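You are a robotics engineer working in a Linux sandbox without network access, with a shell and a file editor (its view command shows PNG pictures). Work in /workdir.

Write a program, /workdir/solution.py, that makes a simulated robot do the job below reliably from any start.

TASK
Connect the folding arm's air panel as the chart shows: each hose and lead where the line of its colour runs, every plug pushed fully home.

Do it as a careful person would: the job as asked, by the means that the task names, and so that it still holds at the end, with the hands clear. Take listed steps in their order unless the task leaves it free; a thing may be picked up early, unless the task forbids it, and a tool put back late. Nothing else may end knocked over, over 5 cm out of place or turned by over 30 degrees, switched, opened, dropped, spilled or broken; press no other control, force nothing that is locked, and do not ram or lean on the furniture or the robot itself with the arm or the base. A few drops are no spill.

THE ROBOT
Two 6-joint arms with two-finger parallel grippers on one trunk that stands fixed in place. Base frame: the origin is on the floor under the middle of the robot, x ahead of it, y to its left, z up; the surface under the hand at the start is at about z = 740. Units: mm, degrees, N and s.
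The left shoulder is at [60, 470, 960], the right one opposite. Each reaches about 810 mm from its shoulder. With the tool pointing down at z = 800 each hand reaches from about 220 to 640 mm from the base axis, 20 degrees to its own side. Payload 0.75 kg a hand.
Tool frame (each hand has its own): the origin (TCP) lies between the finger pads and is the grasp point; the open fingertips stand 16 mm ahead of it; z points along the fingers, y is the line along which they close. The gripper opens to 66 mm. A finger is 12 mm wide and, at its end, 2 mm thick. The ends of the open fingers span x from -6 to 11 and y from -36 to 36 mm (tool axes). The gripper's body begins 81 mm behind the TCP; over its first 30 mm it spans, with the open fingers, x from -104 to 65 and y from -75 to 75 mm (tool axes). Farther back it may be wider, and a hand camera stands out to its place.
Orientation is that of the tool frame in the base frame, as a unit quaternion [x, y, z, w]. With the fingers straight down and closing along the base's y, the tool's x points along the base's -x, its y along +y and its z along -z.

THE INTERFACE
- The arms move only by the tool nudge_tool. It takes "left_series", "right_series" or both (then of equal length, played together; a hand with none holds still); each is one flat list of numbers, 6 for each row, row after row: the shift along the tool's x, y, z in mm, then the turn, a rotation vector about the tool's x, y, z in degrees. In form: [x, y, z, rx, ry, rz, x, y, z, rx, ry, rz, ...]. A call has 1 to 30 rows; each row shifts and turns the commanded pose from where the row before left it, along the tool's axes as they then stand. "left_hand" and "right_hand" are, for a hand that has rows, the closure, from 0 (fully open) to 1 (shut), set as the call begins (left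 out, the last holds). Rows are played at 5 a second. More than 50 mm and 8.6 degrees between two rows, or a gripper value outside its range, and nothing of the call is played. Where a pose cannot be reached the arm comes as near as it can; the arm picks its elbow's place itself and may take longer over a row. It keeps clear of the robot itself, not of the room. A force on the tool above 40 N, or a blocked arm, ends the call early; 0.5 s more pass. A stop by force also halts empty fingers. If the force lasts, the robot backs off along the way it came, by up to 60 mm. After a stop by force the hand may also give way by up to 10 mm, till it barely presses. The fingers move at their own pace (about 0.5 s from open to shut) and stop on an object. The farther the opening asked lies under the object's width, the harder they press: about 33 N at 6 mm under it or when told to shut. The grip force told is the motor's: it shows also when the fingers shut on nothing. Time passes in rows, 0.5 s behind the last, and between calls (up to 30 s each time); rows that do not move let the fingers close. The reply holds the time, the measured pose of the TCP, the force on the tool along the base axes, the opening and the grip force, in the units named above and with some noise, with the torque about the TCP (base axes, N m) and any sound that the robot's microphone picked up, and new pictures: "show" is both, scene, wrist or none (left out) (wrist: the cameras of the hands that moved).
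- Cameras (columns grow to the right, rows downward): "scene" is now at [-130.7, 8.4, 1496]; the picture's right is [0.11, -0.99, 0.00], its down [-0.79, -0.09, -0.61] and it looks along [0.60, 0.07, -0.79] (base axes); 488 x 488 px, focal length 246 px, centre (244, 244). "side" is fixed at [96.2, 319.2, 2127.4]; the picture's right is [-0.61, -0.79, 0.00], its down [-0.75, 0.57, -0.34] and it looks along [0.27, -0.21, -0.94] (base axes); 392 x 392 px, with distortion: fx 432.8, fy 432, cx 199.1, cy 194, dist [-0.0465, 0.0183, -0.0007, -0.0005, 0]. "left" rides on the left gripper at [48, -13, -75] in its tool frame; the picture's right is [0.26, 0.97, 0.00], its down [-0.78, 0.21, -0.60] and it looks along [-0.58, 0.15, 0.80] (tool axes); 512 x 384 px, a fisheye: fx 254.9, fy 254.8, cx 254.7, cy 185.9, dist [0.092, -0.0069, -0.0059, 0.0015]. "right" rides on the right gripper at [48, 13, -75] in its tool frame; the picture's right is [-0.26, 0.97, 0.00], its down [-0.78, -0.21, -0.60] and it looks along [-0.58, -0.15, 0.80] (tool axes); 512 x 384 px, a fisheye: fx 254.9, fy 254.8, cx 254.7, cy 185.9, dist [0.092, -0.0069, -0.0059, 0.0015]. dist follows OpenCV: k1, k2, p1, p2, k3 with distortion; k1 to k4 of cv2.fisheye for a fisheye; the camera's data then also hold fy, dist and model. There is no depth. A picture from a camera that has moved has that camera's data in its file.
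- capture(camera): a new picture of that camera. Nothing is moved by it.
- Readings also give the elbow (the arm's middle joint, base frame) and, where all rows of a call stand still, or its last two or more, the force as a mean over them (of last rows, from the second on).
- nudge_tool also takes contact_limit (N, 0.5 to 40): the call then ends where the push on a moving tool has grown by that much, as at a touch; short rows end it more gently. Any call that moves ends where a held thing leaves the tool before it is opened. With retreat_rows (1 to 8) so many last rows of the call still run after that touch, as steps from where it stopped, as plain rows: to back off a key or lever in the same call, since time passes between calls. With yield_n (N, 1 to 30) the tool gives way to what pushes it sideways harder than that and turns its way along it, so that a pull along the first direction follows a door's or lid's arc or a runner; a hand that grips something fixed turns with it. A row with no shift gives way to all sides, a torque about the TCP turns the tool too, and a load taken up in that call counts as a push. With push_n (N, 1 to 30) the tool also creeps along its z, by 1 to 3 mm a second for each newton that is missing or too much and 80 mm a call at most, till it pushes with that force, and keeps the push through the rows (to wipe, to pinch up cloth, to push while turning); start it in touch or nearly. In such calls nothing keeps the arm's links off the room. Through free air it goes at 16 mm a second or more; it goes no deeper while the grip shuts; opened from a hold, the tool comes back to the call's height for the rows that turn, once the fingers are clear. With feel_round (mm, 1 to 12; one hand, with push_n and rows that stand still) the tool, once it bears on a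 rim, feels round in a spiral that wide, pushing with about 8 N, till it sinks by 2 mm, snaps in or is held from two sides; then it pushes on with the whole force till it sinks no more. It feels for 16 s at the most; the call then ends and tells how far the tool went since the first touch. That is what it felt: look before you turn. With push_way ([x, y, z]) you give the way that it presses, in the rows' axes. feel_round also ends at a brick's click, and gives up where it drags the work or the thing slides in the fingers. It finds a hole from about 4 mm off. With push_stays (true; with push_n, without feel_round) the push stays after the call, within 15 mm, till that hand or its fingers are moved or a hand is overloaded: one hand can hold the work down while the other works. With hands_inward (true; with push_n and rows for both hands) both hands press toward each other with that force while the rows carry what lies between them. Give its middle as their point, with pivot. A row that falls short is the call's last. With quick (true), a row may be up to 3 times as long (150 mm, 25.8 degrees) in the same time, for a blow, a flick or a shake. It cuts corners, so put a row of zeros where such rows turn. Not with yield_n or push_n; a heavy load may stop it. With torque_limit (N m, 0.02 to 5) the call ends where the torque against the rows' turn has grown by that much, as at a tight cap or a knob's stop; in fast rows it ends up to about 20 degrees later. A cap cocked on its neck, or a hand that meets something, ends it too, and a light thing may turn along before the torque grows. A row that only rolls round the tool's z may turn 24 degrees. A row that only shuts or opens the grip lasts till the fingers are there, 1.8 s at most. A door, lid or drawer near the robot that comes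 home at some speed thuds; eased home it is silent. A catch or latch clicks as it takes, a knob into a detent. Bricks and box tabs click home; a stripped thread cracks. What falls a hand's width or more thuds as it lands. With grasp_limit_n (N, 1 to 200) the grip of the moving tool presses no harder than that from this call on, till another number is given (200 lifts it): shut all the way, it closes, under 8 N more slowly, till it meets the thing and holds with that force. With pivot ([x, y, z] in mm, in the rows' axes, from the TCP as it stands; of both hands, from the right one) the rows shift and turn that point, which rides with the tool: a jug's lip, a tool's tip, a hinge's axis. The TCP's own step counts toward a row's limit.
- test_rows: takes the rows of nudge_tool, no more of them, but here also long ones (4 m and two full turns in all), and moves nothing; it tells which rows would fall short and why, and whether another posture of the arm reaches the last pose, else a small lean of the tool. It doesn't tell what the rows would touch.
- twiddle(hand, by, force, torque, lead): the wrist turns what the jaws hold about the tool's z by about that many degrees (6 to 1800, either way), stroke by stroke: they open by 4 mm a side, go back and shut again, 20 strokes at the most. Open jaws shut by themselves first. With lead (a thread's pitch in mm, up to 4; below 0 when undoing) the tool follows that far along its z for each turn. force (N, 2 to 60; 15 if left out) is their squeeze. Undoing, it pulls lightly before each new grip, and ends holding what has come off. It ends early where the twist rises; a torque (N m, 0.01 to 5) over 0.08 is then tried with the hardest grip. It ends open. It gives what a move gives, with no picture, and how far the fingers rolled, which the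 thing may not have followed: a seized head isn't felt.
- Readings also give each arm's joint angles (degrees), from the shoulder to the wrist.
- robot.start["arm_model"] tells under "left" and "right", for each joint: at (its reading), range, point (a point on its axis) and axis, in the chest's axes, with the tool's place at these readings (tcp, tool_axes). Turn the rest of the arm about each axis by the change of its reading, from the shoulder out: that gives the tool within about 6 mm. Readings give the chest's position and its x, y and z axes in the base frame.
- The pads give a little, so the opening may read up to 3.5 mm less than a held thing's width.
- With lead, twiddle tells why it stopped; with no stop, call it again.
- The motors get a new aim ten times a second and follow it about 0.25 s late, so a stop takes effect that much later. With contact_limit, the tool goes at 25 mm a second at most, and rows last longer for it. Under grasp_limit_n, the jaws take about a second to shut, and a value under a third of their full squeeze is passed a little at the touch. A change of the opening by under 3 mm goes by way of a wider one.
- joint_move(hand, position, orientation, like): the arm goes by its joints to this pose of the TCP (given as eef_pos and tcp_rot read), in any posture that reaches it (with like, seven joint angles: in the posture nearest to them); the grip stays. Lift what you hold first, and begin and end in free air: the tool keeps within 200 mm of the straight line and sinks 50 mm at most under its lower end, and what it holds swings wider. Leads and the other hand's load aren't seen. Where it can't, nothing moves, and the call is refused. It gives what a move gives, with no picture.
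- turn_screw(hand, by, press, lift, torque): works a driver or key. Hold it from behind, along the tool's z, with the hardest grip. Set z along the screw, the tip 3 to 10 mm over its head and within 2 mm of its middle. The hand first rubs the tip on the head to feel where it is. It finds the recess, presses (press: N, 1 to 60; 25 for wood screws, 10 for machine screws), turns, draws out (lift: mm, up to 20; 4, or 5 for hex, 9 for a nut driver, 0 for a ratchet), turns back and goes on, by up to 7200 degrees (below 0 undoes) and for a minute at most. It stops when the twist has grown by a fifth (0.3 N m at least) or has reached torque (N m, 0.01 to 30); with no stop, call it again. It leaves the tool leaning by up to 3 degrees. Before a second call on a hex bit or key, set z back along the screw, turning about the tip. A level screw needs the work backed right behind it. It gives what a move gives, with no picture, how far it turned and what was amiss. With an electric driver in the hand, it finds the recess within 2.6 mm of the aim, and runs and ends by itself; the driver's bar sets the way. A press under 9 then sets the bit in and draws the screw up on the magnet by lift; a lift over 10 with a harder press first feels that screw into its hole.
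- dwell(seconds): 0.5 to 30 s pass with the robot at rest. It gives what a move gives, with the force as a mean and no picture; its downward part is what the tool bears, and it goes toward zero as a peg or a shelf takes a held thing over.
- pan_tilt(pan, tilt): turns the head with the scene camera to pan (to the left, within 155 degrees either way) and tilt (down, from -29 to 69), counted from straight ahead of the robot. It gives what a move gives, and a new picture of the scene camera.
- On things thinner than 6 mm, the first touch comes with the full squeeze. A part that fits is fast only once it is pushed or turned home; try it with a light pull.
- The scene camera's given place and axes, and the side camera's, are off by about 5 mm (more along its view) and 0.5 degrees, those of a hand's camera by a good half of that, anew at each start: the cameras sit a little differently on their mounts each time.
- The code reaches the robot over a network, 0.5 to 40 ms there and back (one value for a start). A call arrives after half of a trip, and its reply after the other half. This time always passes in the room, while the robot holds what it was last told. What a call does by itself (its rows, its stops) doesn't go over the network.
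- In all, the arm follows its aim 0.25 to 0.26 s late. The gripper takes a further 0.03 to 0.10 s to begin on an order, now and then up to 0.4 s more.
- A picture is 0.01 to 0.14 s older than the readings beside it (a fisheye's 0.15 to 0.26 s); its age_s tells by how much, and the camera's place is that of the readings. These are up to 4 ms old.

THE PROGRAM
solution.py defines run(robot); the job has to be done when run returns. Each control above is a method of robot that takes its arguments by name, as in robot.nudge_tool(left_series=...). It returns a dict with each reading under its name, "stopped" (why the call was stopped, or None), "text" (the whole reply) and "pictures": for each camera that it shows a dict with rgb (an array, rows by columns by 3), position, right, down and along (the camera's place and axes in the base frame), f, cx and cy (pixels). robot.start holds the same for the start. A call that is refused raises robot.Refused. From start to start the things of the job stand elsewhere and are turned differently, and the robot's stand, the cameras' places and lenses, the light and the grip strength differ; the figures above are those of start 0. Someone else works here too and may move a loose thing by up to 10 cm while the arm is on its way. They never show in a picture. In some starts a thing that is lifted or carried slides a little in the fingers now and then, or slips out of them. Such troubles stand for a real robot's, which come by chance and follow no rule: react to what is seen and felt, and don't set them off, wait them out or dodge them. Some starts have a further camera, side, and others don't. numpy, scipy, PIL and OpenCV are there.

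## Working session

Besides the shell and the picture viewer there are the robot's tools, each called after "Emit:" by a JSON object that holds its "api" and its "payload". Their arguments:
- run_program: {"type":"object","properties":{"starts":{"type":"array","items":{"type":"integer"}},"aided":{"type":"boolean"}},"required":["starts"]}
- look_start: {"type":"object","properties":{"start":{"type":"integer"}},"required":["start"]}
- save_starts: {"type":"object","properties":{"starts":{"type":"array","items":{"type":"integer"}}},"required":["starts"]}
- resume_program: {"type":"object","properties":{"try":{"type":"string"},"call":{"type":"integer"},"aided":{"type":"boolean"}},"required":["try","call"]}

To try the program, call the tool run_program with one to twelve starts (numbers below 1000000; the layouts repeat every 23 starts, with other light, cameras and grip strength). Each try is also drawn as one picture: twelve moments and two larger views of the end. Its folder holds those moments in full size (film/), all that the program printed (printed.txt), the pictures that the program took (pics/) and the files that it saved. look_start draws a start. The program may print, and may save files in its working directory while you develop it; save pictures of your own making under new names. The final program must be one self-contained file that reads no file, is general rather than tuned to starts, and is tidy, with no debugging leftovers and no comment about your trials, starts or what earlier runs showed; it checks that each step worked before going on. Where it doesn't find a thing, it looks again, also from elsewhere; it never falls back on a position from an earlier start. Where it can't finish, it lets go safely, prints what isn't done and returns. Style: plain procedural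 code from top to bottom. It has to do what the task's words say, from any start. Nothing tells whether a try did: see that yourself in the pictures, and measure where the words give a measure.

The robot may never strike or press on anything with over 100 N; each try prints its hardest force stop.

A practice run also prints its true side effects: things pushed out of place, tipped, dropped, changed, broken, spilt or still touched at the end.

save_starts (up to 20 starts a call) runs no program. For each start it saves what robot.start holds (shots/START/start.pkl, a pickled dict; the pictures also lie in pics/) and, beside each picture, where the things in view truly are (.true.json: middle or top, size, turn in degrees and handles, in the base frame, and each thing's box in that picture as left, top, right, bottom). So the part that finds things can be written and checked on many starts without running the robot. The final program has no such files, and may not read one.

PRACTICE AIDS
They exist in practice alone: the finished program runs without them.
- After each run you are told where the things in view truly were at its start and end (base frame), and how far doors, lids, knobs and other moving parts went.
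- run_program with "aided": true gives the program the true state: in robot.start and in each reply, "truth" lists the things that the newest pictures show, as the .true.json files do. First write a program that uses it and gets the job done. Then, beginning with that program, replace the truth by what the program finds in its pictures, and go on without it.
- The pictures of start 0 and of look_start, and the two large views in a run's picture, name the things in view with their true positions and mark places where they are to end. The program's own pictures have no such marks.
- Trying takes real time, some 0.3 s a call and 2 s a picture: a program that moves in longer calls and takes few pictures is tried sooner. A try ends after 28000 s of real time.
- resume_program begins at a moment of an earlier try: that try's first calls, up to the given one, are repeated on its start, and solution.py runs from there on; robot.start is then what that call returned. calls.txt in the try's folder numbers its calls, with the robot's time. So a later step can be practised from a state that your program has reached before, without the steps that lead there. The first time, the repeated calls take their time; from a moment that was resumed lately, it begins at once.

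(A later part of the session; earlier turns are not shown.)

View /workdir/v/s.png

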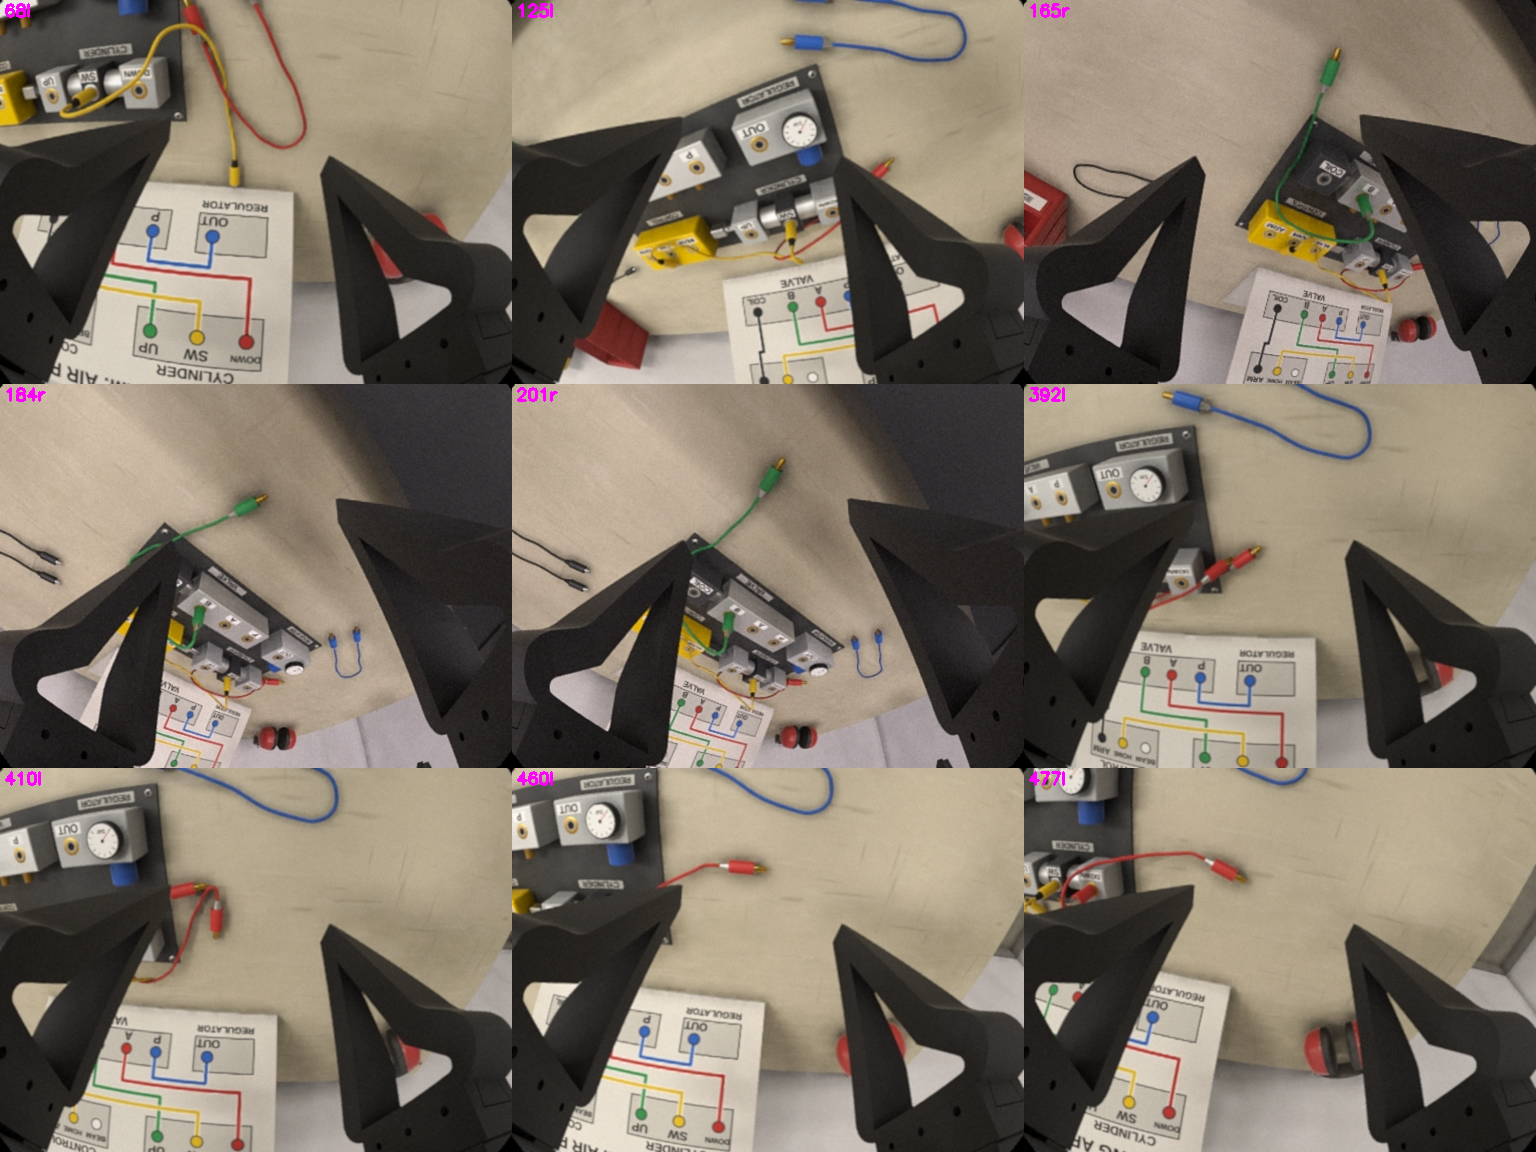

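```bash
cd /workdir; ls; ls dev src runs; wc -l src/*.py; cat src/10_motion.py
```

```text
__pycache__
dev
old
pics
runs
shots
solution.py
src
start0
v
dev:
a1.py
a2.py
a3.py
b.sh
ba0.py
cal.py
cal2.py
cam.py
col.py
crop.py
ed.py
ex1.py
ex2.py
ex3.py
ex4.py
ex5.py
ex6.py
exl.py
exlib.py
jm.py
lay.py
p.sh
pan.py
q.sh
rec.py
t1.py
t10.py
t11.py
t12.py
t13.py
t14.py
t2.py
t3.py
t4.py
t5.py
t6.py
t7.py
t8.py
t9.py
tools.py
view.py

runs:
003_start0
004_start0
005_start0
006_start0
007_start0
008_start0
009_start0
010_start0
011_start0
011_start3

src:
10_motion.py
20_camera.py
30_plugs.py
40_panel.py
50_room.py
60_survey.py
70_plan.py
80_handle.py
90_job.py
  231 src/10_motion.py
  104 src/20_camera.py
  163 src/30_plugs.py
  123 src/40_panel.py
   72 src/50_room.py
  133 src/60_survey.py
  109 src/70_plan.py
  120 src/80_handle.py
   71 src/90_job.py
 1126 total
"""Connect the folding arm's air panel: both plugs of five hoses and leads, each pushed home in its socket.

The hands' cameras first measure the panel and, by its sockets, the errors of the arms. Each plug is then gripped
aslant, rolled upright and pushed into its socket. A plug that no arm can take that way is first laid down anew.
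"""
import cv2
import numpy as np
from scipy import ndimage
from scipy.optimize import least_squares
from scipy.spatial.transform import Rotation

# The lines of the chart, in the order of work: the back row first, so that no plug stands in the hand's way.
WIRING = {"yellow": ("SW", "HOME"), "green": ("B", "UP"), "red": ("DOWN", "A"), "black": ("ARM", "COIL"),
          "blue": ("OUT", "P")}
UP = np.array([0.0, 0.0, 1.0])
LEVEL = np.array([1.0, 1.0, 0.0])
TABLE_Z = 740.0


# ---------------------------------------------------------------- geometry

def length(v):
    return np.linalg.norm(v, axis=-1)


def unit(v):
    return v / (length(v)[..., None] + 1e-12)


def turn(axis, degrees):
    i, j = {"x": (1, 2), "y": (2, 0), "z": (0, 1)}[axis]
    angle = np.radians(degrees)
    matrix = np.zeros(np.shape(angle) + (3, 3)) + np.eye(3)
    matrix[..., i, i] = matrix[..., j, j] = np.cos(angle)
    matrix[..., j, i], matrix[..., i, j] = np.sin(angle), -np.sin(angle)
    return matrix


def spin(vector):
    return Rotation.from_rotvec(vector, degrees=True).as_matrix()


def spin_of(matrix):
    return Rotation.from_matrix(matrix).as_rotvec(degrees=True)


def bearing(v):
    return np.degrees(np.arctan2(v[..., 1], v[..., 0]))


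def rise_of(v):
    return np.degrees(np.arctan2(v[..., 2], length(v[..., :2])))


def direction(heading, rise=0.0):
    return (turn("z", heading) @ turn("y", -rise))[..., 0]


def leaning(heading, lean):
    """Tool axes for fingers that point down and lean toward a heading, with the camera below them."""
    return turn("z", heading) @ turn("y", 180 - lean)


def lattice(*ticks):
    return [a.ravel() for a in np.meshgrid(*ticks, indexing="ij")]


# ---------------------------------------------------------------- arms

SIGN = {"left": -1, "right": 1}
UPPER_ARM, FOREARM, HAND = np.array([59.55, 0.0, 300.0]), 300.0, 199.7
TOOL_AT_ZERO = turn("y", 90)
# What is used of each joint's range: clear of the stops, of the stretched elbow and of the straight wrist.
JOINT_RANGE = np.array([[-120, -90, 28, -168, 14, -168], [120, 65, 165, 168, 119, 168]])
PARKED = np.array([0.0, -15.0, 118.0, 0.0, 77.0, 0.0])
LEARNING = np.array([0.4, 0.7, 0.6, 0.3, 0.4, 0.3])


def shoulder(side):
    return np.array([60.0, -470.0 * SIGN[side], 960.0])


def forward(side, q):
    waist, lift, elbow, roll, pitch, twist = np.moveaxis(q, -1, 0)
    upper = turn("z", SIGN[side] * waist) @ turn("y", lift)
    fore = upper @ turn("y", elbow - 90)
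    axes = fore @ turn("x", SIGN[side] * roll) @ turn("y", pitch) @ turn("x", SIGN[side] * twist) @ TOOL_AT_ZERO
    return shoulder(side) + upper @ UPPER_ARM + FOREARM * fore[..., 0] + HAND * axes[..., 2], axes


def inverse(side, place, axes):
    """Joint angles for tool poses. Out of reach, the arm comes out stretched."""
    wrist = place - HAND * axes[..., 2] - shoulder(side)
    upper = length(UPPER_ARM)
    span = np.clip(length(wrist), 50, upper + FOREARM - 0.01)
    upper_rise = rise_of(wrist) + np.degrees(np.arccos((upper**2 + span**2 - FOREARM**2) / (2 * upper * span)))
    fore_rise = rise_of(wrist) - np.degrees(np.arccos((FOREARM**2 + span**2 - upper**2) / (2 * FOREARM * span)))
    lift = rise_of(UPPER_ARM) - upper_rise
    m = turn("y", fore_rise) @ turn("z", -bearing(wrist)) @ axes @ TOOL_AT_ZERO.T
    roll = np.degrees(np.arctan2(m[..., 1, 0], -m[..., 2, 0]))
    pitch = np.degrees(np.arccos(np.clip(m[..., 0, 0], -1, 1)))
    twist = np.degrees(np.arctan2(m[..., 0, 1], m[..., 0, 2]))
    s = SIGN[side]
    return np.stack([s * bearing(wrist), lift, 90 - fore_rise - lift, s * roll, pitch, s * twist], -1)


def strain(q):
    """How awkward postures are: near 0 in the middle of the joints' ranges, infinite outside them."""
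    margin = np.minimum(q - JOINT_RANGE[0], JOINT_RANGE[1] - q)
    return np.where(margin.min(-1) > 0, 3 * np.exp(-np.abs(margin) / 10).sum(-1), np.inf)


def nudged(side, q, place, count=6):
    """The posture near q that brings the tool to a place close by, with only its first joints."""
    slopes = (forward(side, q + 0.01 * np.eye(6)[:count])[0] - forward(side, q)[0]) / 0.01
    change = slopes @ np.linalg.solve(slopes.T @ slopes + 2 * np.eye(3), place - forward(side, q)[0])
    return q + np.pad(change, (0, 6 - count))


def read_joints(reading, side):
    """The joint readings, sharpened by the finer reading of the tool's place."""
    return nudged(side, np.delete(reading[side + "_joint angles"], 2), np.array(reading[side + "_eef_pos"]))


def joints(job, side):
    """The true joint angles: the readings with the offsets that the calibration found."""
    return read_joints(job["reading"], side) + job[side]["offset"]


def tool(job, side):
    return forward(side, joints(job, side))


def opening(job, side):
    return job["reading"][side + "_opening"]


def play(job, side, rows, **options):
    """Play rows on one hand. Gives the reason of a stop, or None."""
    arm = job[side]
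    reading = job["reading"] = job["robot"].nudge_tool(
        **{side + "_series": np.ravel(rows).tolist(), side + "_hand": float(1 - arm["width"] / 66)}, **options)
    stop = reading["stopped"] or next((name for name in reading if "out of reach" in name), None)
    if stop or options:
        arm["aim"], arm["sure"] = read_joints(reading, side), bool(reading["stopped"])
    return stop


def send(job, side, aims, still=1):
    """Play aims for the joint readings as rows of the tool."""
    postures = [job[side]["aim"]]
    for aim in aims + aims[-1:] * still:
        (p0, r0), (p1, r1) = forward(side, postures[-1]), forward(side, aim)
        parts = int(max(length(p1 - p0) / 42, length(spin_of(r0.T @ r1)) / 7.6,
                        np.abs(aim - postures[-1]).max() / 8)) + 1
        postures += list(np.linspace(postures[-1], aim, parts + 1)[1:])
    places, axes = forward(side, np.array(postures))
    rows = [np.r_[(places[k + 1] - places[k]) @ axes[k], spin_of(axes[k].T @ axes[k + 1])]
            for k in range(len(postures) - 1)]
    for first in range(0, len(rows), 30):
        job[side]["aim"] = postures[:first + 31][-1]
        stop = play(job, side, rows[first:first + 30])
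        if stop:
            return stop
    return None


def leads(job, side, q):
    """How far the aim must lie from a posture to overcome weight and friction: for falling and for growing angles."""
    place, axes = forward(side, q)
    reach = length((place - HAND * axes[:, 2] - shoulder(side)) * LEVEL)
    return job[side]["learnt"] + [[-0.17, -0.75 - reach / 330, -0.8, -0.3, -0.4, -0.3],
                                  [0.17, -0.2, 0.1, 0.3, 0.1, 0.3]]


def follow(job, side, path, learn=False):
    """Move through postures. With learn, the leads are corrected by what is missing at the end."""
    arm = job[side]
    last = joints(job, side)
    lead = np.clip(arm["aim"] + arm["offset"] - last, *leads(job, side, last))
    way, aims = np.zeros(6), []
    for q in path:
        moving = np.abs(q - last) > 0.04
        way, last = np.where(moving, np.sign(q - last), way), np.where(moving, q, last)
        aims.append(q + np.select([way < 0, way > 0], leads(job, side, q), lead) - arm["offset"])
    stop = send(job, side, aims)
    if learn and not stop:
        missing = np.clip(path[-1] - joints(job, side), -0.6, 0.6)
        arm["learnt"] = np.clip(arm["learnt"] + LEARNING * missing * [way < 0, way > 0], -0.9, 0.9)
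    return stop


def slide(job, side, place, axes, step=16, learn=False):
    """Move the tool along a straight line."""
    q, (p0, r0) = joints(job, side), tool(job, side)
    swing = spin_of(r0.T @ axes)
    count = int(max(length(place - p0) / step, length(swing) / 6)) + 1
    shares = np.linspace(0, 1, count + 1)[1:, None]
    path = inverse(side, p0 + shares * (place - p0), r0 @ spin(shares * swing))
    if np.abs(np.diff(np.vstack([q, path]), axis=0)).max() > 40:
        return "out of reach"
    return follow(job, side, list(path), learn)


def settle(job, side, place, axes, within):
    """Bring the tool to a pose in free air, correcting it till it is so near."""
    for _ in range(3):
        stop = slide(job, side, place, axes, learn=True)
        if stop or length(tool(job, side)[0] - place) < within:
            break
    say_if(length(tool(job, side)[0] - place) > within, "  settle", tool(job, side)[0] - place)
    return stop


def lift(job, side, height):
    place, axes = tool(job, side)
    return slide(job, side, place + height * UP, axes, step=22)


def grip(job, side, width):
    job[side]["width"] = width
    return play(job, side, np.zeros((3, 6)))


def take_aim(job, side, q):
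    """Go to a posture in free air by the joints, after which the arm's aim is known exactly."""
    aim = q - job[side]["offset"] + leads(job, side, q).mean(0)
    place, axes = forward(side, aim)
    job["reading"] = job["robot"].joint_move(hand=side, position=place.tolist(), like=np.insert(aim, 2, 0).tolist(),
                                             orientation=Rotation.from_matrix(axes).as_quat().tolist())
    job[side].update(aim=aim, sure=True)
```

```bash
cd /workdir; cat src/20_camera.py src/30_plugs.py
```

```text
# ---------------------------------------------------------------- cameras

# Tints beside that of the table: log(red / green), log(blue / green).
TINT = {"red": (0.95, 0.03), "green": (-0.7, -0.35), "blue": (-0.54, 0.69), "yellow": (0.12, -0.95),
        "brass": (0.25, -0.8)}


def view_of(picture):
    u, _, v = np.linalg.svd(np.array([picture["right"], picture["down"], picture["along"]], float).T)
    return dict(picture, axes=u @ v, position=np.array(picture["position"], float),
                image=np.asarray(picture["rgb"], np.float32))


def true_view(side, view, q, offset, mount):
    """A hand camera's view as it truly is, for so much offset of the joints and of its mount."""
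    (p0, p1), (r0, r1) = forward(side, np.array([q, q + offset]))
    return dict(view, position=p1 + r1 @ ((view["position"] - p0) @ r0 + mount[:3]),
                axes=r1 @ spin(mount[3:]) @ r0.T @ view["axes"])


def moved_view(view, change):
    return dict(view, position=view["position"] + change[:3], axes=spin(change[3:]) @ view["axes"])


def look(job, side):
    arm = job[side]
    given = view_of(job["robot"].capture(camera=side)["pictures"][side])
    q = read_joints(job["reading"], side)
    view = true_view(side, given, q, arm["offset"], arm["mount"])
    view["taken"] = side, {key: value for key, value in given.items() if key not in ("image", "rgb")}, q
    view["table"] = arm["table"] = table_colour(view, arm["table"])
    return view


def lens(view, angle):
    k, a2 = view["dist"], angle * angle
    return 1 + a2 * (k[0] + a2 * (k[1] + a2 * (k[2] + a2 * k[3])))


def project(view, points):
    p = (points - view["position"]) @ view["axes"]
    if view.get("model") == "fisheye":
        off = np.hypot(p[..., 0], p[..., 1]) + 1e-9
        angle = np.minimum(np.arctan2(off, p[..., 2]), 1.5)
        scale = angle * lens(view, angle) / off
    else:
        scale = 1 / np.maximum(p[..., 2], 1e-3)
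    return np.stack([view["cx"] + view["f"] * scale * p[..., 0],
                     view["cy"] + view.get("fy", view["f"]) * scale * p[..., 1]], -1)


def sight(view, pixels):
    """Directions in which pixels of a hand's camera look."""
    xy = (np.asarray(pixels, float) - [view["cx"], view["cy"]]) / [view["f"], view["fy"]]
    off = length(xy)[..., None] + 1e-9
    angle = off
    for _ in range(10):
        angle = off / lens(view, angle)
    return np.concatenate([xy / off * np.sin(angle), np.cos(angle)], -1) @ view["axes"].T


def read(image, pixels):
    pixels = pixels.astype(np.float32)
    return cv2.remap(image, pixels[..., 0], pixels[..., 1], cv2.INTER_LINEAR)


def in_picture(view, pixels, margin=3):
    height, width = view["image"].shape[:2]
    return np.all((pixels > margin) & (pixels < np.array([width, height]) - 1 - margin), axis=-1)


def level_grid(centre, reach, step):
    """Points of a level square: rows run along x, columns along y."""
    ticks = np.arange(-int(reach / step), int(reach / step) + 1) * step
    x, y = np.meshgrid(ticks, ticks, indexing="ij")
    return centre + np.stack([x, y, 0 * x], -1)


def table_colour(view, otherwise):
    """The colour of the lit table, against which all other colours are judged."""
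    pixels = project(view, level_grid(np.array([480.0, 0, TABLE_Z]), 600, 6)[65:140])
    colours = read(view["image"], pixels)[in_picture(view, pixels, 20)] + 4
    tint = np.log(colours / colours[:, 1:2])
    colours = colours[(np.abs(tint[:, 0] - 0.07) < 0.2) & (np.abs(tint[:, 2] + 0.22) < 0.17) & (colours[:, 1] > 80)]
    if len(colours) < 200:
        return otherwise
    return np.median(colours[colours[:, 1] >= 0.7 * np.percentile(colours[:, 1], 80)], axis=0)


def likeness(view, colour):
    """For each pixel, from 0 to 1, how well it matches a colour."""
    if colour not in view:
        light = np.log((cv2.GaussianBlur(view["image"], (0, 0), 0.7) + 4) / view["table"])
        a, b = light[..., 0] - light[..., 1], light[..., 2] - light[..., 1]
        if colour == "black":
            strength, purity = (0.6 * b - light.max(2) - 0.3) / 0.35, (0.45 - np.hypot(a, b - 0.15)) / 0.15
        else:
            ta, tb = np.array(TINT[colour]) / np.sum(np.square(TINT[colour]))
            along, across = a * ta + b * tb, np.abs(a * tb - b * ta)
            strength, purity = (along - 0.2) / 0.4, (0.2 + 0.4 * along - across) / 0.15
        view[colour] = np.float32(np.clip(strength, 0, 1) * np.clip(purity, 0, 1))
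    return view[colour]


# ---------------------------------------------------------------- plugs
# A plug is given by its colour, the middle of its barrel's front face and its axis, which points along the pin.

BARREL, TAIL = 28.0, 10.0
HOSE, LEAD = {"radius": 7.5, "pin": 14.0}, {"radius": 6.5, "pin": 10.0}
KIND = {"red": HOSE, "green": HOSE, "blue": HOSE, "yellow": LEAD, "black": LEAD}


def middle_of(plug):
    return plug["face"] - BARREL / 2 * plug["axis"]


def outline(eye, face, axis, radius):
    """Points on the outline of barrels as seen from a place, and the outward direction at each."""
    face, axis = face[..., None, :], axis[..., None, :]
    height = np.sum((eye - face) * axis, -1, keepdims=True)
    toward = eye - face - height * axis
    cos = np.minimum(radius / length(toward)[..., None], 0.9)
    toward = unit(toward)
    across = np.cross(axis, toward)
    points, normals = [], []
    for hand in (-1, 1):
        normal = cos * toward + hand * np.sqrt(1 - cos**2) * across
        points.append(face + radius * normal - np.linspace(2, BARREL - 2, 12)[:, None] * axis)
        normals.append(normal + 0 * points[-1])
    ends = ((face, axis, height, [-56, -46, -36, -12, 12, 36, 46, 56]),
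            (face - BARREL * axis, -axis, -BARREL - height, [-60, -55, -50, -45, 45, 50, 55, 60]))
    for end, outward, beyond, angles in ends:
        angles = np.radians(angles)[:, None]
        rim = -np.cos(angles) * np.clip(beyond * cos / radius / 0.3, -1, 1) * toward + np.sin(angles) * across
        points.append(end + radius * rim)
        sight_line = unit(points[-1] - eye)
        normals.append(unit(outward - np.sum(outward * sight_line, -1, keepdims=True) * sight_line))
    return np.concatenate(points, -2), np.concatenate(normals, -2)


def cover(view, colour, faces, axes, gap):
    """For many guessed poses: how much the colour fills the barrel and ends within a gap of its outline."""
    points, normals = outline(view["position"], faces, axes, KIND[colour]["radius"])
    inside, outside = (read(likeness(view, colour), project(view, points + k * normals)) for k in (-gap, gap))
    return (inside - outside).mean(-1)


def find_edges(view, colour, face, axis, reach):
    """Near each point of a barrel's outline, the pixel at which its colour ends."""
    points, normals = outline(view["position"], face, axis, KIND[colour]["radius"])
    pixels = project(view, points)
    outward = unit(project(view, points + 0.1 * normals) - pixels)
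    steps = np.arange(-reach - 2.5, reach + 2.6, 0.25)
    line = pixels[:, None] + steps[:, None] * outward[:, None]
    profile = np.mean([read(view["image"], line + k * outward[:, None, ::-1] * [1, -1]) for k in (-1, 0, 1)], axis=0)
    match = read(likeness(view, colour), line)
    drop = match[:, :-20] - match[:, 20:]
    slope = length(ndimage.gaussian_filter1d(profile, 2.8, axis=1, order=1))[:, 10:-10]
    best = np.argmax(np.sqrt(slope) * drop * np.exp(-0.5 * (steps[10:-10] / reach)**2), axis=1)
    rows, light = np.arange(len(points)), profile**2
    share = np.einsum("nsc,nc->ns", light, unit(light[rows, best + 18] - light[rows, best + 2]))
    rise = ndimage.gaussian_filter1d(share, 2.8, axis=1, order=1)[:, 10:-10]
    for _ in range(5):
        best = np.clip(best, 1, rise.shape[1] - 2)
        before, top, after = (rise[rows, best + k] for k in (-1, 0, 1))
        offset = steps[10:-10][best] + 0.125 * (after - before) / np.maximum(2 * top - before - after, 1e-6)
        found = (top >= np.maximum(before, after)) & (slope[rows, best] > 1) & (drop[rows, best] > 0.35)
        best = best + np.argmax([before, top, after], axis=0) - 1
    return pixels + offset[:, None] * outward, outward, found & in_picture(view, pixels)


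def fit_plug(view, colour, face, axis, doubt):
    """Fit a plug's outline to a picture. doubt(face, axis) gives the misfit with what is known besides.
    The plug's share is the part of its outline that the picture confirms."""
    tilts = np.linalg.svd(axis[None])[2][1:]
    middle = face - BARREL / 2 * axis

    def pose(x):
        turned = unit(axis + x[3:] @ tilts / 20)
        return middle + x[:3] + BARREL / 2 * turned, turned

    def gaps(x):
        points = outline(view["position"], *pose(x), KIND[colour]["radius"])[0]
        return np.sum((project(view, points) - spots) * outward, -1)[found]

    def misfit(x):
        gap = gaps(x)
        return np.r_[np.sign(gap) * np.sqrt(np.log1p((gap / slack)**2)) * slack / 0.35, doubt(*pose(x)), x / 50]

    x = np.zeros(5)
    for reach, slack in ((5, 2.0), (3, 1.0), (2, 0.5)):
        spots, outward, found = find_edges(view, colour, *pose(x), reach)
        x = least_squares(misfit, x, max_nfev=15).x
    face, axis = pose(x)
    return {"colour": colour, "face": face, "axis": axis, "share": np.sum(np.abs(gaps(x)) < 0.9) / len(found)}


def refit_plug(view, plug, axes, shifts, turns):
    """Find a plug again that may have shifted along the given axes and turned about them by up to so much."""
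    ticks = [np.linspace(-most, most, 2 * int(most / step) + 1) * (most >= step)
             for most, step in zip(np.r_[shifts, turns], [1.4, 1.4, 1.4, 6, 6, 6])]
    tries = np.array(lattice(*ticks)).T
    pointers = spin(tries[:, 3:] @ axes.T) @ plug["axis"]
    faces = middle_of(plug) + tries[:, :3] @ axes.T + BARREL / 2 * pointers
    best = np.argmax(cover(view, plug["colour"], faces, pointers, 1.3) - 0.03 * length(tries / np.r_[shifts, turns]))

    def doubt(face, axis):
        shifted, turned = face - BARREL / 2 * axis - middle_of(plug), np.degrees(np.cross(plug["axis"], axis))
        return 2 * np.r_[shifted @ axes / shifts, turned @ axes / turns]

    return fit_plug(view, plug["colour"], faces[best], pointers[best], doubt)


def pointing(view, colour, face, axis):
    """Evidence, from -2 to 2, that the pin is at the front of a guessed pose and the cable at its rear."""
    across = unit(np.cross(axis, face - view["position"]))

    def along(name, distances, spread):
        points = face + np.multiply.outer(distances, axis)[:, None] + np.multiply.outer(spread, across)
        return read(likeness(view, name), project(view, points)).max(1).mean()

    near, far, spread = np.array([4.0, 6, 8]), TAIL + np.array([5.0, 8, 11, 14]), np.arange(-3.0, 4.0)
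    if KIND[colour] is HOSE:
        mark = along("brass", near + 3, [-1, 1]) - along("brass", -BARREL - near - 3, [-1, 1])
    else:
        mark = along("black", -BARREL - near, [-1, 1]) - along("black", near + 1, [0])
    return mark + along(colour, -BARREL - far, spread) - along(colour, far, spread)


def plug_among(view, colour, middles, axes, doubts):
    """The plug that fits the best of many guessed poses, or None. doubts are those of its height and its slope."""
    scores = cover(view, colour, middles + BARREL / 2 * axes, axes, 2.0) if len(middles) else [0]
    if max(scores) < 0.45:
        return None
    middle, axis = middles[np.argmax(scores)], axes[np.argmax(scores)]
    if pointing(view, colour, middle + BARREL / 2 * axis, axis) < 0:
        axis = -axis
    plug = fit_plug(view, colour, middle + BARREL / 2 * axis, axis,
                    lambda f, a: np.array([f[2] - BARREL / 2 * a[2] - middle[2], a[2] - axis[2]]) / doubts)
    return plug if plug["share"] > 0.55 and pointing(view, colour, plug["face"], plug["axis"]) > 0.3 else None


def find_plugs(view, colour, possible):
    """The loose plugs of a colour in a hand camera's view. possible(points) tells where one may be."""
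    radius = KIND[colour]["radius"]
    depth = cv2.GaussianBlur(cv2.distanceTransform(np.uint8(likeness(view, colour) > 0.5), cv2.DIST_L2, 5), (0, 0), 1)
    rows, columns = np.nonzero((depth > 2.5) & (depth == cv2.dilate(depth, np.ones((9, 9)))))
    rays = sight(view, np.stack([columns, rows], -1))
    ranges = (TABLE_Z + radius - view["position"][2]) / np.minimum(rays[:, 2], -0.01)
    girth = depth[rows, columns] * ranges / view["f"] / radius
    plugs = []
    for k in np.nonzero((girth > 0.5) & (girth < 1.9) & (ranges < 480))[0]:
        for heights, slopes, doubts in (([0], [0], [1, 0.01]), ([12, 28, 45], [0, -20, -40], [3, 0.05])):
            shift, heading, height, slope = lattice([-7.0, -3.5, 0, 3.5, 7], np.arange(0, 360, 10.0), heights, slopes)
            axes = direction(heading, slope)
            middles = view["position"] + rays[k] * (ranges[k] + height / rays[k, 2])[:, None] + shift[:, None] * axes
            allowed = possible(middles)
            plug = plug_among(view, colour, middles[allowed], axes[allowed], doubts)
            if plug and possible(middle_of(plug)):
                plugs.append(plug)
                break
    plugs.sort(key=lambda plug: -plug["share"] + (plug["face"][2] - TABLE_Z) / 100)
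    spots = [project(view, middle_of(plug)) for plug in plugs]
    size = [view["f"] / length(middle_of(plug) - view["position"]) for plug in plugs]
    return [plug for k, plug in enumerate(plugs) if all(length(spots[k] - spot) > 12 * size[k] for spot in spots[:k])]
```

```bash
cd /workdir; cat src/40_panel.py src/50_room.py src/60_survey.py
```

```text
# ---------------------------------------------------------------- panel
# The panel's pose is the x and y of its socket COIL and its turn about z.

SOCKET_Z = TABLE_Z + 44.5
# Places of the sockets on the panel, from COIL: toward the back, toward the left.
SOCKETS = {"COIL": (0, 0), "B": (0, 64), "A": (0, 112), "P": (0, 160), "OUT": (0, 238.2),
           "ARM": (122.6, -8.2), "HOME": (122.6, 33.8), "BEAM": (122.6, 75.8),
           "UP": (122.6, 174), "SW": (122.6, 231), "DOWN": (122.6, 288)}


def on_panel(panel, back, left, z=SOCKET_Z):
    return np.array([panel[0], panel[1], z]) + np.stack([back, left, 0 * back], -1) @ turn("z", panel[2]).T


def in_panel(panel, points):
    return (points - [panel[0], panel[1], 0]) @ turn("z", panel[2])


def socket_place(panel, name):
    return on_panel(panel, *SOCKETS[name])


def ring_map(view, centre, reach, step):
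    """For each point of a level grid: how well the edges round it run like those of a socket's rings."""
    top = read(view["image"], project(view, level_grid(centre, reach, step)))
    top = cv2.GaussianBlur(top, (0, 0), 0.5 / step)
    gx, gy = (cv2.Sobel(top, cv2.CV_32F, *order) / (8 * step) for order in ((1, 0), (0, 1)))
    energy = (gx * gx + gy * gy).sum(2) + 60
    y, x, _ = np.moveaxis(level_grid(np.zeros(3), 12, step), -1, 0)
    r = np.hypot(x, y) + 1e-6
    weight = np.exp(-(r - 9.4)**2 / 1.5) + 1.5 * np.exp(-((r - 4.6) / 1.8)**4)
    weight /= weight.sum() * r**2
    return (cv2.filter2D((gx * gx - gy * gy).sum(2) / energy, -1, weight * (x * x - y * y))
            + cv2.filter2D((2 * gx * gy).sum(2) / energy, -1, weight * 2 * x * y))


def find_rings(view, centre, reach, step):
    """The pixels at the middle of all that looks like a socket."""
    score = ring_map(view, centre, reach, step)
    grid = level_grid(centre, reach, step)
    peaks = (score > 0.4) & (score == cv2.dilate(score, np.ones((21, 21))))
    i, j = np.nonzero(peaks[1:-1, 1:-1]) + np.ones((2, 1), int)
    fine = [(c - a) / np.maximum(2 * (2 * score[i, j] - a - c), 1e-6)
            for a, c in ((score[i - 1, j], score[i + 1, j]), (score[i, j - 1], score[i, j + 1]))]
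    pixels = project(view, grid[i, j] + step * np.stack(fine + [0 * i], -1))
    return pixels[in_picture(view, pixels, 6)]


def match_rings(view, places, rings, doubt):
    """The likeliest pairing of sockets with rings, for a view whose pose is in doubt by so much."""
    expected = project(view, places)
    slopes = np.stack([project(moved_view(view, 0.01 * e), places) - expected for e in np.eye(6)], -1) / 0.01
    gaps = rings[None] - expected[:, None]
    best = (0.0, [])
    for first in np.ndindex(*gaps.shape[:2]):
        change, spread, pairs, merit, pair = np.zeros(6), np.diag(doubt**2), [], 0.0, first
        while True:
            scatter = slopes @ spread @ slopes.transpose(0, 2, 1) + 2.0**2 * np.eye(2)
            left = gaps - (slopes @ change)[:, None]
            surprise = np.einsum("srj,sjk,srk->sr", left, np.linalg.inv(scatter), left)
            for socket, ring in pairs:
                surprise[socket], surprise[:, ring] = np.inf, np.inf
            if pairs:
                pair = np.unravel_index(surprise.argmin(), surprise.shape)
            if surprise[pair] > 14:
                break
            gain = spread @ slopes[pair[0]].T @ np.linalg.inv(scatter[pair[0]])
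            change, spread = change + gain @ left[pair], spread - gain @ slopes[pair[0]] @ spread
            merit += 15 - surprise[pair]
            pairs.append(pair)
        best = max(best, (merit, pairs))
    return best[1]


def locate(view, panel, names, doubt):
    """Correct a view's pose by the sockets that it shows. Gives the view and the pixels of those sockets."""
    doubt, change, seen = np.array(doubt, float), np.zeros(6), {}
    for share, step in ((1.0, 0.8), (0.3, 0.55)):
        moved = moved_view(view, change)
        near = [name for name in names if in_picture(moved, project(moved, socket_place(panel, name)), -90 * share)]
        places = np.array([socket_place(panel, name) for name in near]).reshape(-1, 3)
        rings = find_rings(moved, on_panel(panel, 61, 140), 205, step)
        pairs = match_rings(moved, places, rings, share * doubt)
        if not pairs:
            break
        which, ring = np.array(pairs).T
        seen = {near[k]: rings[n] for k, n in pairs}
        change = least_squares(lambda x: np.r_[np.ravel(project(moved_view(view, x), places[which]) - rings[ring]) / 0.3,
                                               x / doubt], change, loss="soft_l1").x
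    return moved_view(view, change), seen


def calibrate(job):
    """Fit the panel's pose and the arms' offsets to all sockets that the hands' cameras have seen."""
    doubts = np.array([0.6, 0.6, 0.6, 3, 3, 3, 2, 2, 2, 0.3, 0.3, 0.3])

    def misfit(x):
        arms = dict(zip(SIGN, x[3:].reshape(2, 12)))
        parts = [arm / doubts for arm in arms.values()]
        for (side, given, q), rings in job["sightings"]:
            view = true_view(side, given, q, arms[side][:6], arms[side][6:])
            places = on_panel(x[:3], *np.array([SOCKETS[name] for name in rings]).T)
            size = np.linalg.norm(places - view["position"], axis=1, keepdims=True) / view["f"]
            parts.append(np.ravel((project(view, places) - list(rings.values())) * size) / np.sqrt(len(rings)) / 0.6)
        return np.concatenate(parts)

    start = np.concatenate([job["panel"]] + [np.r_[job[side]["offset"], job[side]["mount"]] for side in SIGN])
    x = least_squares(misfit, start, loss="soft_l1", max_nfev=12).x
    job["panel"] = x[:3]
    for side, arm in zip(SIGN, x[3:].reshape(2, 12)):
        job[side]["offset"], job[side]["mount"] = arm[:6], arm[6:]


def guess_panel(view):
    """The panel's rough pose, from its yellow control box as the head sees it, or None."""
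    grid = level_grid(np.array([550.0, 0, SOCKET_Z - 15]), 400, 4)
    yellow = read(likeness(view, "yellow"), project(view, grid)) > 0.6
    boxes = cv2.boxFilter(yellow.astype(np.float32), -1, (31, 15)) - cv2.boxFilter(yellow.astype(np.float32), -1, (61, 45))
    boxes = cv2.GaussianBlur(boxes, (0, 0), 2)
    middle = grid[np.unravel_index(boxes.argmax(), boxes.shape)]
    return np.r_[middle[:2] - SOCKETS["HOME"], 0] if boxes.max() > 0.25 else None


# ---------------------------------------------------------------- room to move
# Boxes on the table, in the panel's axes: from and to toward the back, from and to toward the left, top, and how
# far the front leans back for each mm of height.

PLATE = (-50, 175, -45, 322, 744, 0)
BLOCKS = [(-29, 22, -25, 305, 785, 0), (90, 153, -30, 305, 785, 0), (-18, 45, 265, 301, 800, 0)]
# Balls that fill the hand, in the tool's axes: x, y, z, radius. A finger's y counts from its pad.
FINGER = np.array([[0, 1, 10, 4], [0, 4, -6, 8], [0, 8, -25, 13], [0, 13, -50, 19], [0, 17, -72, 22]])
BODY = np.array([[0, -50, -105, 26], [0, 0, -105, 26], [0, 50, -105, 26], [48, -13, -92, 20], [48, 13, -92, 20],
                 [-50, 0, -125, 24], [-88, -10, -122, 22], [-88, 10, -122, 22], [0, 0, -150, 36], [0, 0, -200, 40]])


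def distance_to(panel, boxes, points):
    back, left, z = np.moveaxis(in_panel(panel, points)[..., None], -2, 0)
    near, far, right_end, left_end, top, slope = np.array(boxes, float).T
    gaps = np.maximum(near + slope * (z - TABLE_Z) - back, back - far), np.maximum(right_end - left, left - left_end), z - top
    return np.sqrt(sum(gap.clip(0)**2 for gap in gaps)).min(-1)


def standing(job):
    """The boxes of the panel's blocks, the chart and the plugs that are home."""
    return BLOCKS + job["chart"] + [(back - 8, back + 8, left - 8, left + 8, SOCKET_Z + BARREL + TAIL + 8, 0)
                                    for back, left in (SOCKETS[name] for name in job["home"])]


def clearance(job, place, axes, width):
    """The room left round the hand at tool poses: to the panel, its plugs, the table and what stands about it.
    The fingers' ends need less, so that their room counts threefold."""
    finger = FINGER + [0, width / 2, 0, 0]
    balls = np.vstack([finger, finger * [1, -1, 1, 1], BODY])
    points = place[..., None, :] + balls[:, :3] @ np.swapaxes(axes, -1, -2)
    x, _, z = np.moveaxis(points, -1, 0)
    things = distance_to(job["panel"], standing(job), points)
    table = np.where(balls[:, 2] < -80, z - TABLE_Z, np.inf)
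    own_stand = np.hypot((x - 180).clip(0), (z - 835).clip(0))
    far_side = np.hypot((735 - x).clip(0), (z - 850).clip(0))
    room = np.min([things, table, own_stand, far_side], axis=0) - balls[:, 3]
    return np.min(room * np.where(balls[:, 2] > -30, 3, 1), axis=-1)


def trouble(job, side, place, axes, width):
    """What speaks against coming down on tool poses from above: infinite where it can't be done."""
    cost = np.maximum(strain(inverse(side, place, axes)), strain(inverse(side, place + HOVER * UP, axes)))
    able = np.isfinite(cost)
    room = clearance(job, place[able], axes[able], width)
    cost[able] += np.where(room > -1, 8 * np.exp(-room / 7), np.inf)
    return cost


def travel(job, side, goal, height):
    """Go to a posture, turning the wrist evenly and keeping the tool at a height on the way."""
    if not job[side]["sure"]:
        take_aim(job, side, joints(job, side))
    q = joints(job, side)
    (p0, p1), _ = forward(side, np.array([q, goal]))
    count = int(max(length(p1 - p0) / 30, np.abs(goal - q).max() / 7)) + 2
    shares = np.linspace(0, 1, count + 1)[1:, None]
    bulge = np.minimum(5 * np.minimum(shares, 1 - shares), 1) * min(length(p1 - p0) / 100 + count / 20, 1)
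    line = p0 + shares * (p1 - p0)
    line += bulge * (height - line[:, 2:]).clip(0) * UP
    best = -np.inf, None
    for detour in (0, 40, 80):
        path = q + shares * (goal - q)
        for _ in range(6):
            path = np.array([nudged(side, *pair, 3) for pair in zip(path, line + bulge * [-detour, 0, detour / 3])])
            path[:, 2] = np.maximum(path[:, 2], JOINT_RANGE[0, 2] - 3)
        room = min(clearance(job, *forward(side, path), job[side]["width"]).min(), 15) - detour / 20
        best = max(best, (room, list(path)), key=lambda way: way[0])
    say_if(best[0] < 8, "  travel", side, goal.round(), count, "room %.0f" % best[0])
    return follow(job, side, best[1])


# ---------------------------------------------------------------- looking about

EYE, GAZE = np.array([48.0, 0, -75]), unit(np.array([-0.3, 0, 1]))
TABLE = level_grid(np.array([480.0, 0, TABLE_Z + 3]), 600, 5)[60:175]
ABOVE_CABLES = 940.0


def viewing(side, target, distance, off_heading, lean, roll):
    """Postures in which a hand's camera sees a place just above its fingers."""
    heading = bearing(target - shoulder(side)) + SIGN[side] * off_heading
    axes = leaning(heading, lean) @ turn("z", SIGN[side] * roll)
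    return inverse(side, target - axes @ (EYE + distance * GAZE), axes)


def use_arm(job, side):
    """Park the other arm, so that this one has the table to itself."""
    for other in SIGN:
        if other != side and np.abs(joints(job, other) - PARKED).max() > 8:
            park(job, other)


def park(job, side):
    travel(job, side, PARKED, ABOVE_CABLES)
    take_aim(job, side, PARKED)


def survey_panel(job, side):
    """Look at the sockets from postures that differ in each joint of the wrist. Gives the number of good views."""
    good = 0
    for look_from in ((240, 0, 15, 0), (240, -55, 40, 0), (240, 55, 45, 0), (230, 0, 20, 90), (230, 40, 40, 160),
                      (230, -35, 30, 130)):
        middle = on_panel(job["panel"], 50, 134)
        targets = middle + np.arange(20, 200, 20)[:, None] * unit((shoulder(side) - middle) * LEVEL)
        postures = [q for q in viewing(side, targets, *look_from) if q[2] > 50 and np.isfinite(strain(q))]
        if postures:
            take_aim(job, side, postures[0])
            view = look(job, side)
            doubt = (12, 12, 6, 3, 3, 3) if job["sightings"] else (30, 30, 6, 3, 3, 6)
            rings = locate(view, job["panel"], SOCKETS, doubt)[1]
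            if len(rings) >= 4:
                job["sightings"].append((view["taken"], rings))
                calibrate(job)
                good += 1
            say_if(len(rings) < 6, "survey", side, postures[0].round(), len(rings))
    take_aim(job, side, PARKED)
    return good


def find_panel(job):
    """Find the panel with the head, turning it if need be, and measure it with both hands."""
    for side in SIGN:
        take_aim(job, side, PARKED)
    for pan, tilt in ((0, 45), (15, 55), (-15, 35)):
        view = view_of(job["robot"].pan_tilt(pan=pan, tilt=tilt)["pictures"]["scene"])
        view["table"] = table_colour(view, job["left"]["table"])
        job["panel"], job["sightings"] = guess_panel(view), []
        if job["panel"] is not None and all(survey_panel(job, side) >= 3 for side in SIGN):
            return True
    return False


def loose_places(job, colour):
    """A test of where a loose plug of a colour may be: not in anything that stands there, nor on the like colour."""
    solid = standing(job) + [PLATE[:4] + (800, 0)] * (colour == "black") + job["decoys"][colour]

    def possible(points):
        x, y, z = np.moveaxis(points, -1, 0)
        within = (x > 190) & (x < 790) & (np.abs(y) < 650) & (z > TABLE_Z - 8) & (z < 830)
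        return within & (distance_to(job["panel"], solid, points) > 3)

    return possible


def note_cables(job, view):
    """Mark on a map of the table where cables lie, as far as the view shows it."""
    pixels = project(view, TABLE)
    seen = in_picture(view, pixels) & (length(TABLE - view["position"]) < 450)
    seen &= read(likeness(view, "black"), pixels) < 0.2
    for colour, marks in job["cables"].items():
        marks[seen] = read(likeness(view, colour), pixels)[seen] > 0.4


def look_down(job, target):
    """Take a picture of a place on the table with the arm that does so at most ease."""
    off_heading, lean = lattice([-40, -20, 0, 20, 40], [0, 15, 30, 45])
    ways = []
    for side in SIGN:
        postures = viewing(side, target, 290, off_heading, lean, 0)
        cost = strain(postures) + (lean / 20)**2 + (off_heading / 30)**2 + length(target - shoulder(side)) / 100
        cost += 100 * (clearance(job, *forward(side, postures), 66) < 20)
        ways.append((cost.min(), side, postures[cost.argmin()]))
    cost, side, q = min(ways)
    if cost > 100:
        return None
    use_arm(job, side)
    job[side]["width"] = 66
    travel(job, side, q, ABOVE_CABLES)
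    view = look(job, side)
    note_cables(job, view)
    return view


def measure_chart(job, views):
    """Boxes round the two halves of the chart, from where the views show paper behind the panel."""
    back, left = np.meshgrid(np.arange(190.0, 350, 4), np.arange(-200.0, 520, 10))
    paper = np.zeros(back.shape, bool)
    for view in views:
        light = np.log((read(view["image"], project(view, on_panel(job["panel"], back, left, TABLE_Z))) + 4) / view["table"])
        paper |= (light[..., 2] - light[..., 0] > 0.08) & (light[..., 2] > 0)
    paper = ndimage.binary_opening(paper, np.ones((3, 4)))
    feet, lefts = back[0, paper.argmax(1)][paper.any(1)], left[paper.any(1), 0]
    if len(feet) > 15:
        at_foot = feet < np.percentile(feet, 25) + 35
        feet, lefts = feet[at_foot], lefts[at_foot]
        middle = (lefts[0] + lefts[-1]) / 2
        job["chart"] = [(np.median(feet[lefts < middle]), 500, middle - 220, middle, 1010, 0.45),
                        (np.median(feet[lefts >= middle]), 500, middle, middle + 220, 1010, 0.45)]
    say("chart", job["chart"], len(feet))


def search(job, colour, hint):
    """The loose plugs of a colour, looked for from the hinted place outward."""
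    x, y = lattice([290, 420, 550, 660], np.arange(-420, 421, 210))
    targets = sorted(np.stack([x, y, TABLE_Z + 0 * x], -1), key=lambda target: length(target - hint))
    for target in [hint * LEVEL + TABLE_Z * UP] + targets:
        view = look_down(job, target)
        plugs = find_plugs(view, colour, loose_places(job, colour)) if view else []
        say("search", colour, target.round(), shown(plugs), tplugs(job["robot"], colour))
        if plugs:
            return plugs
    return []
```

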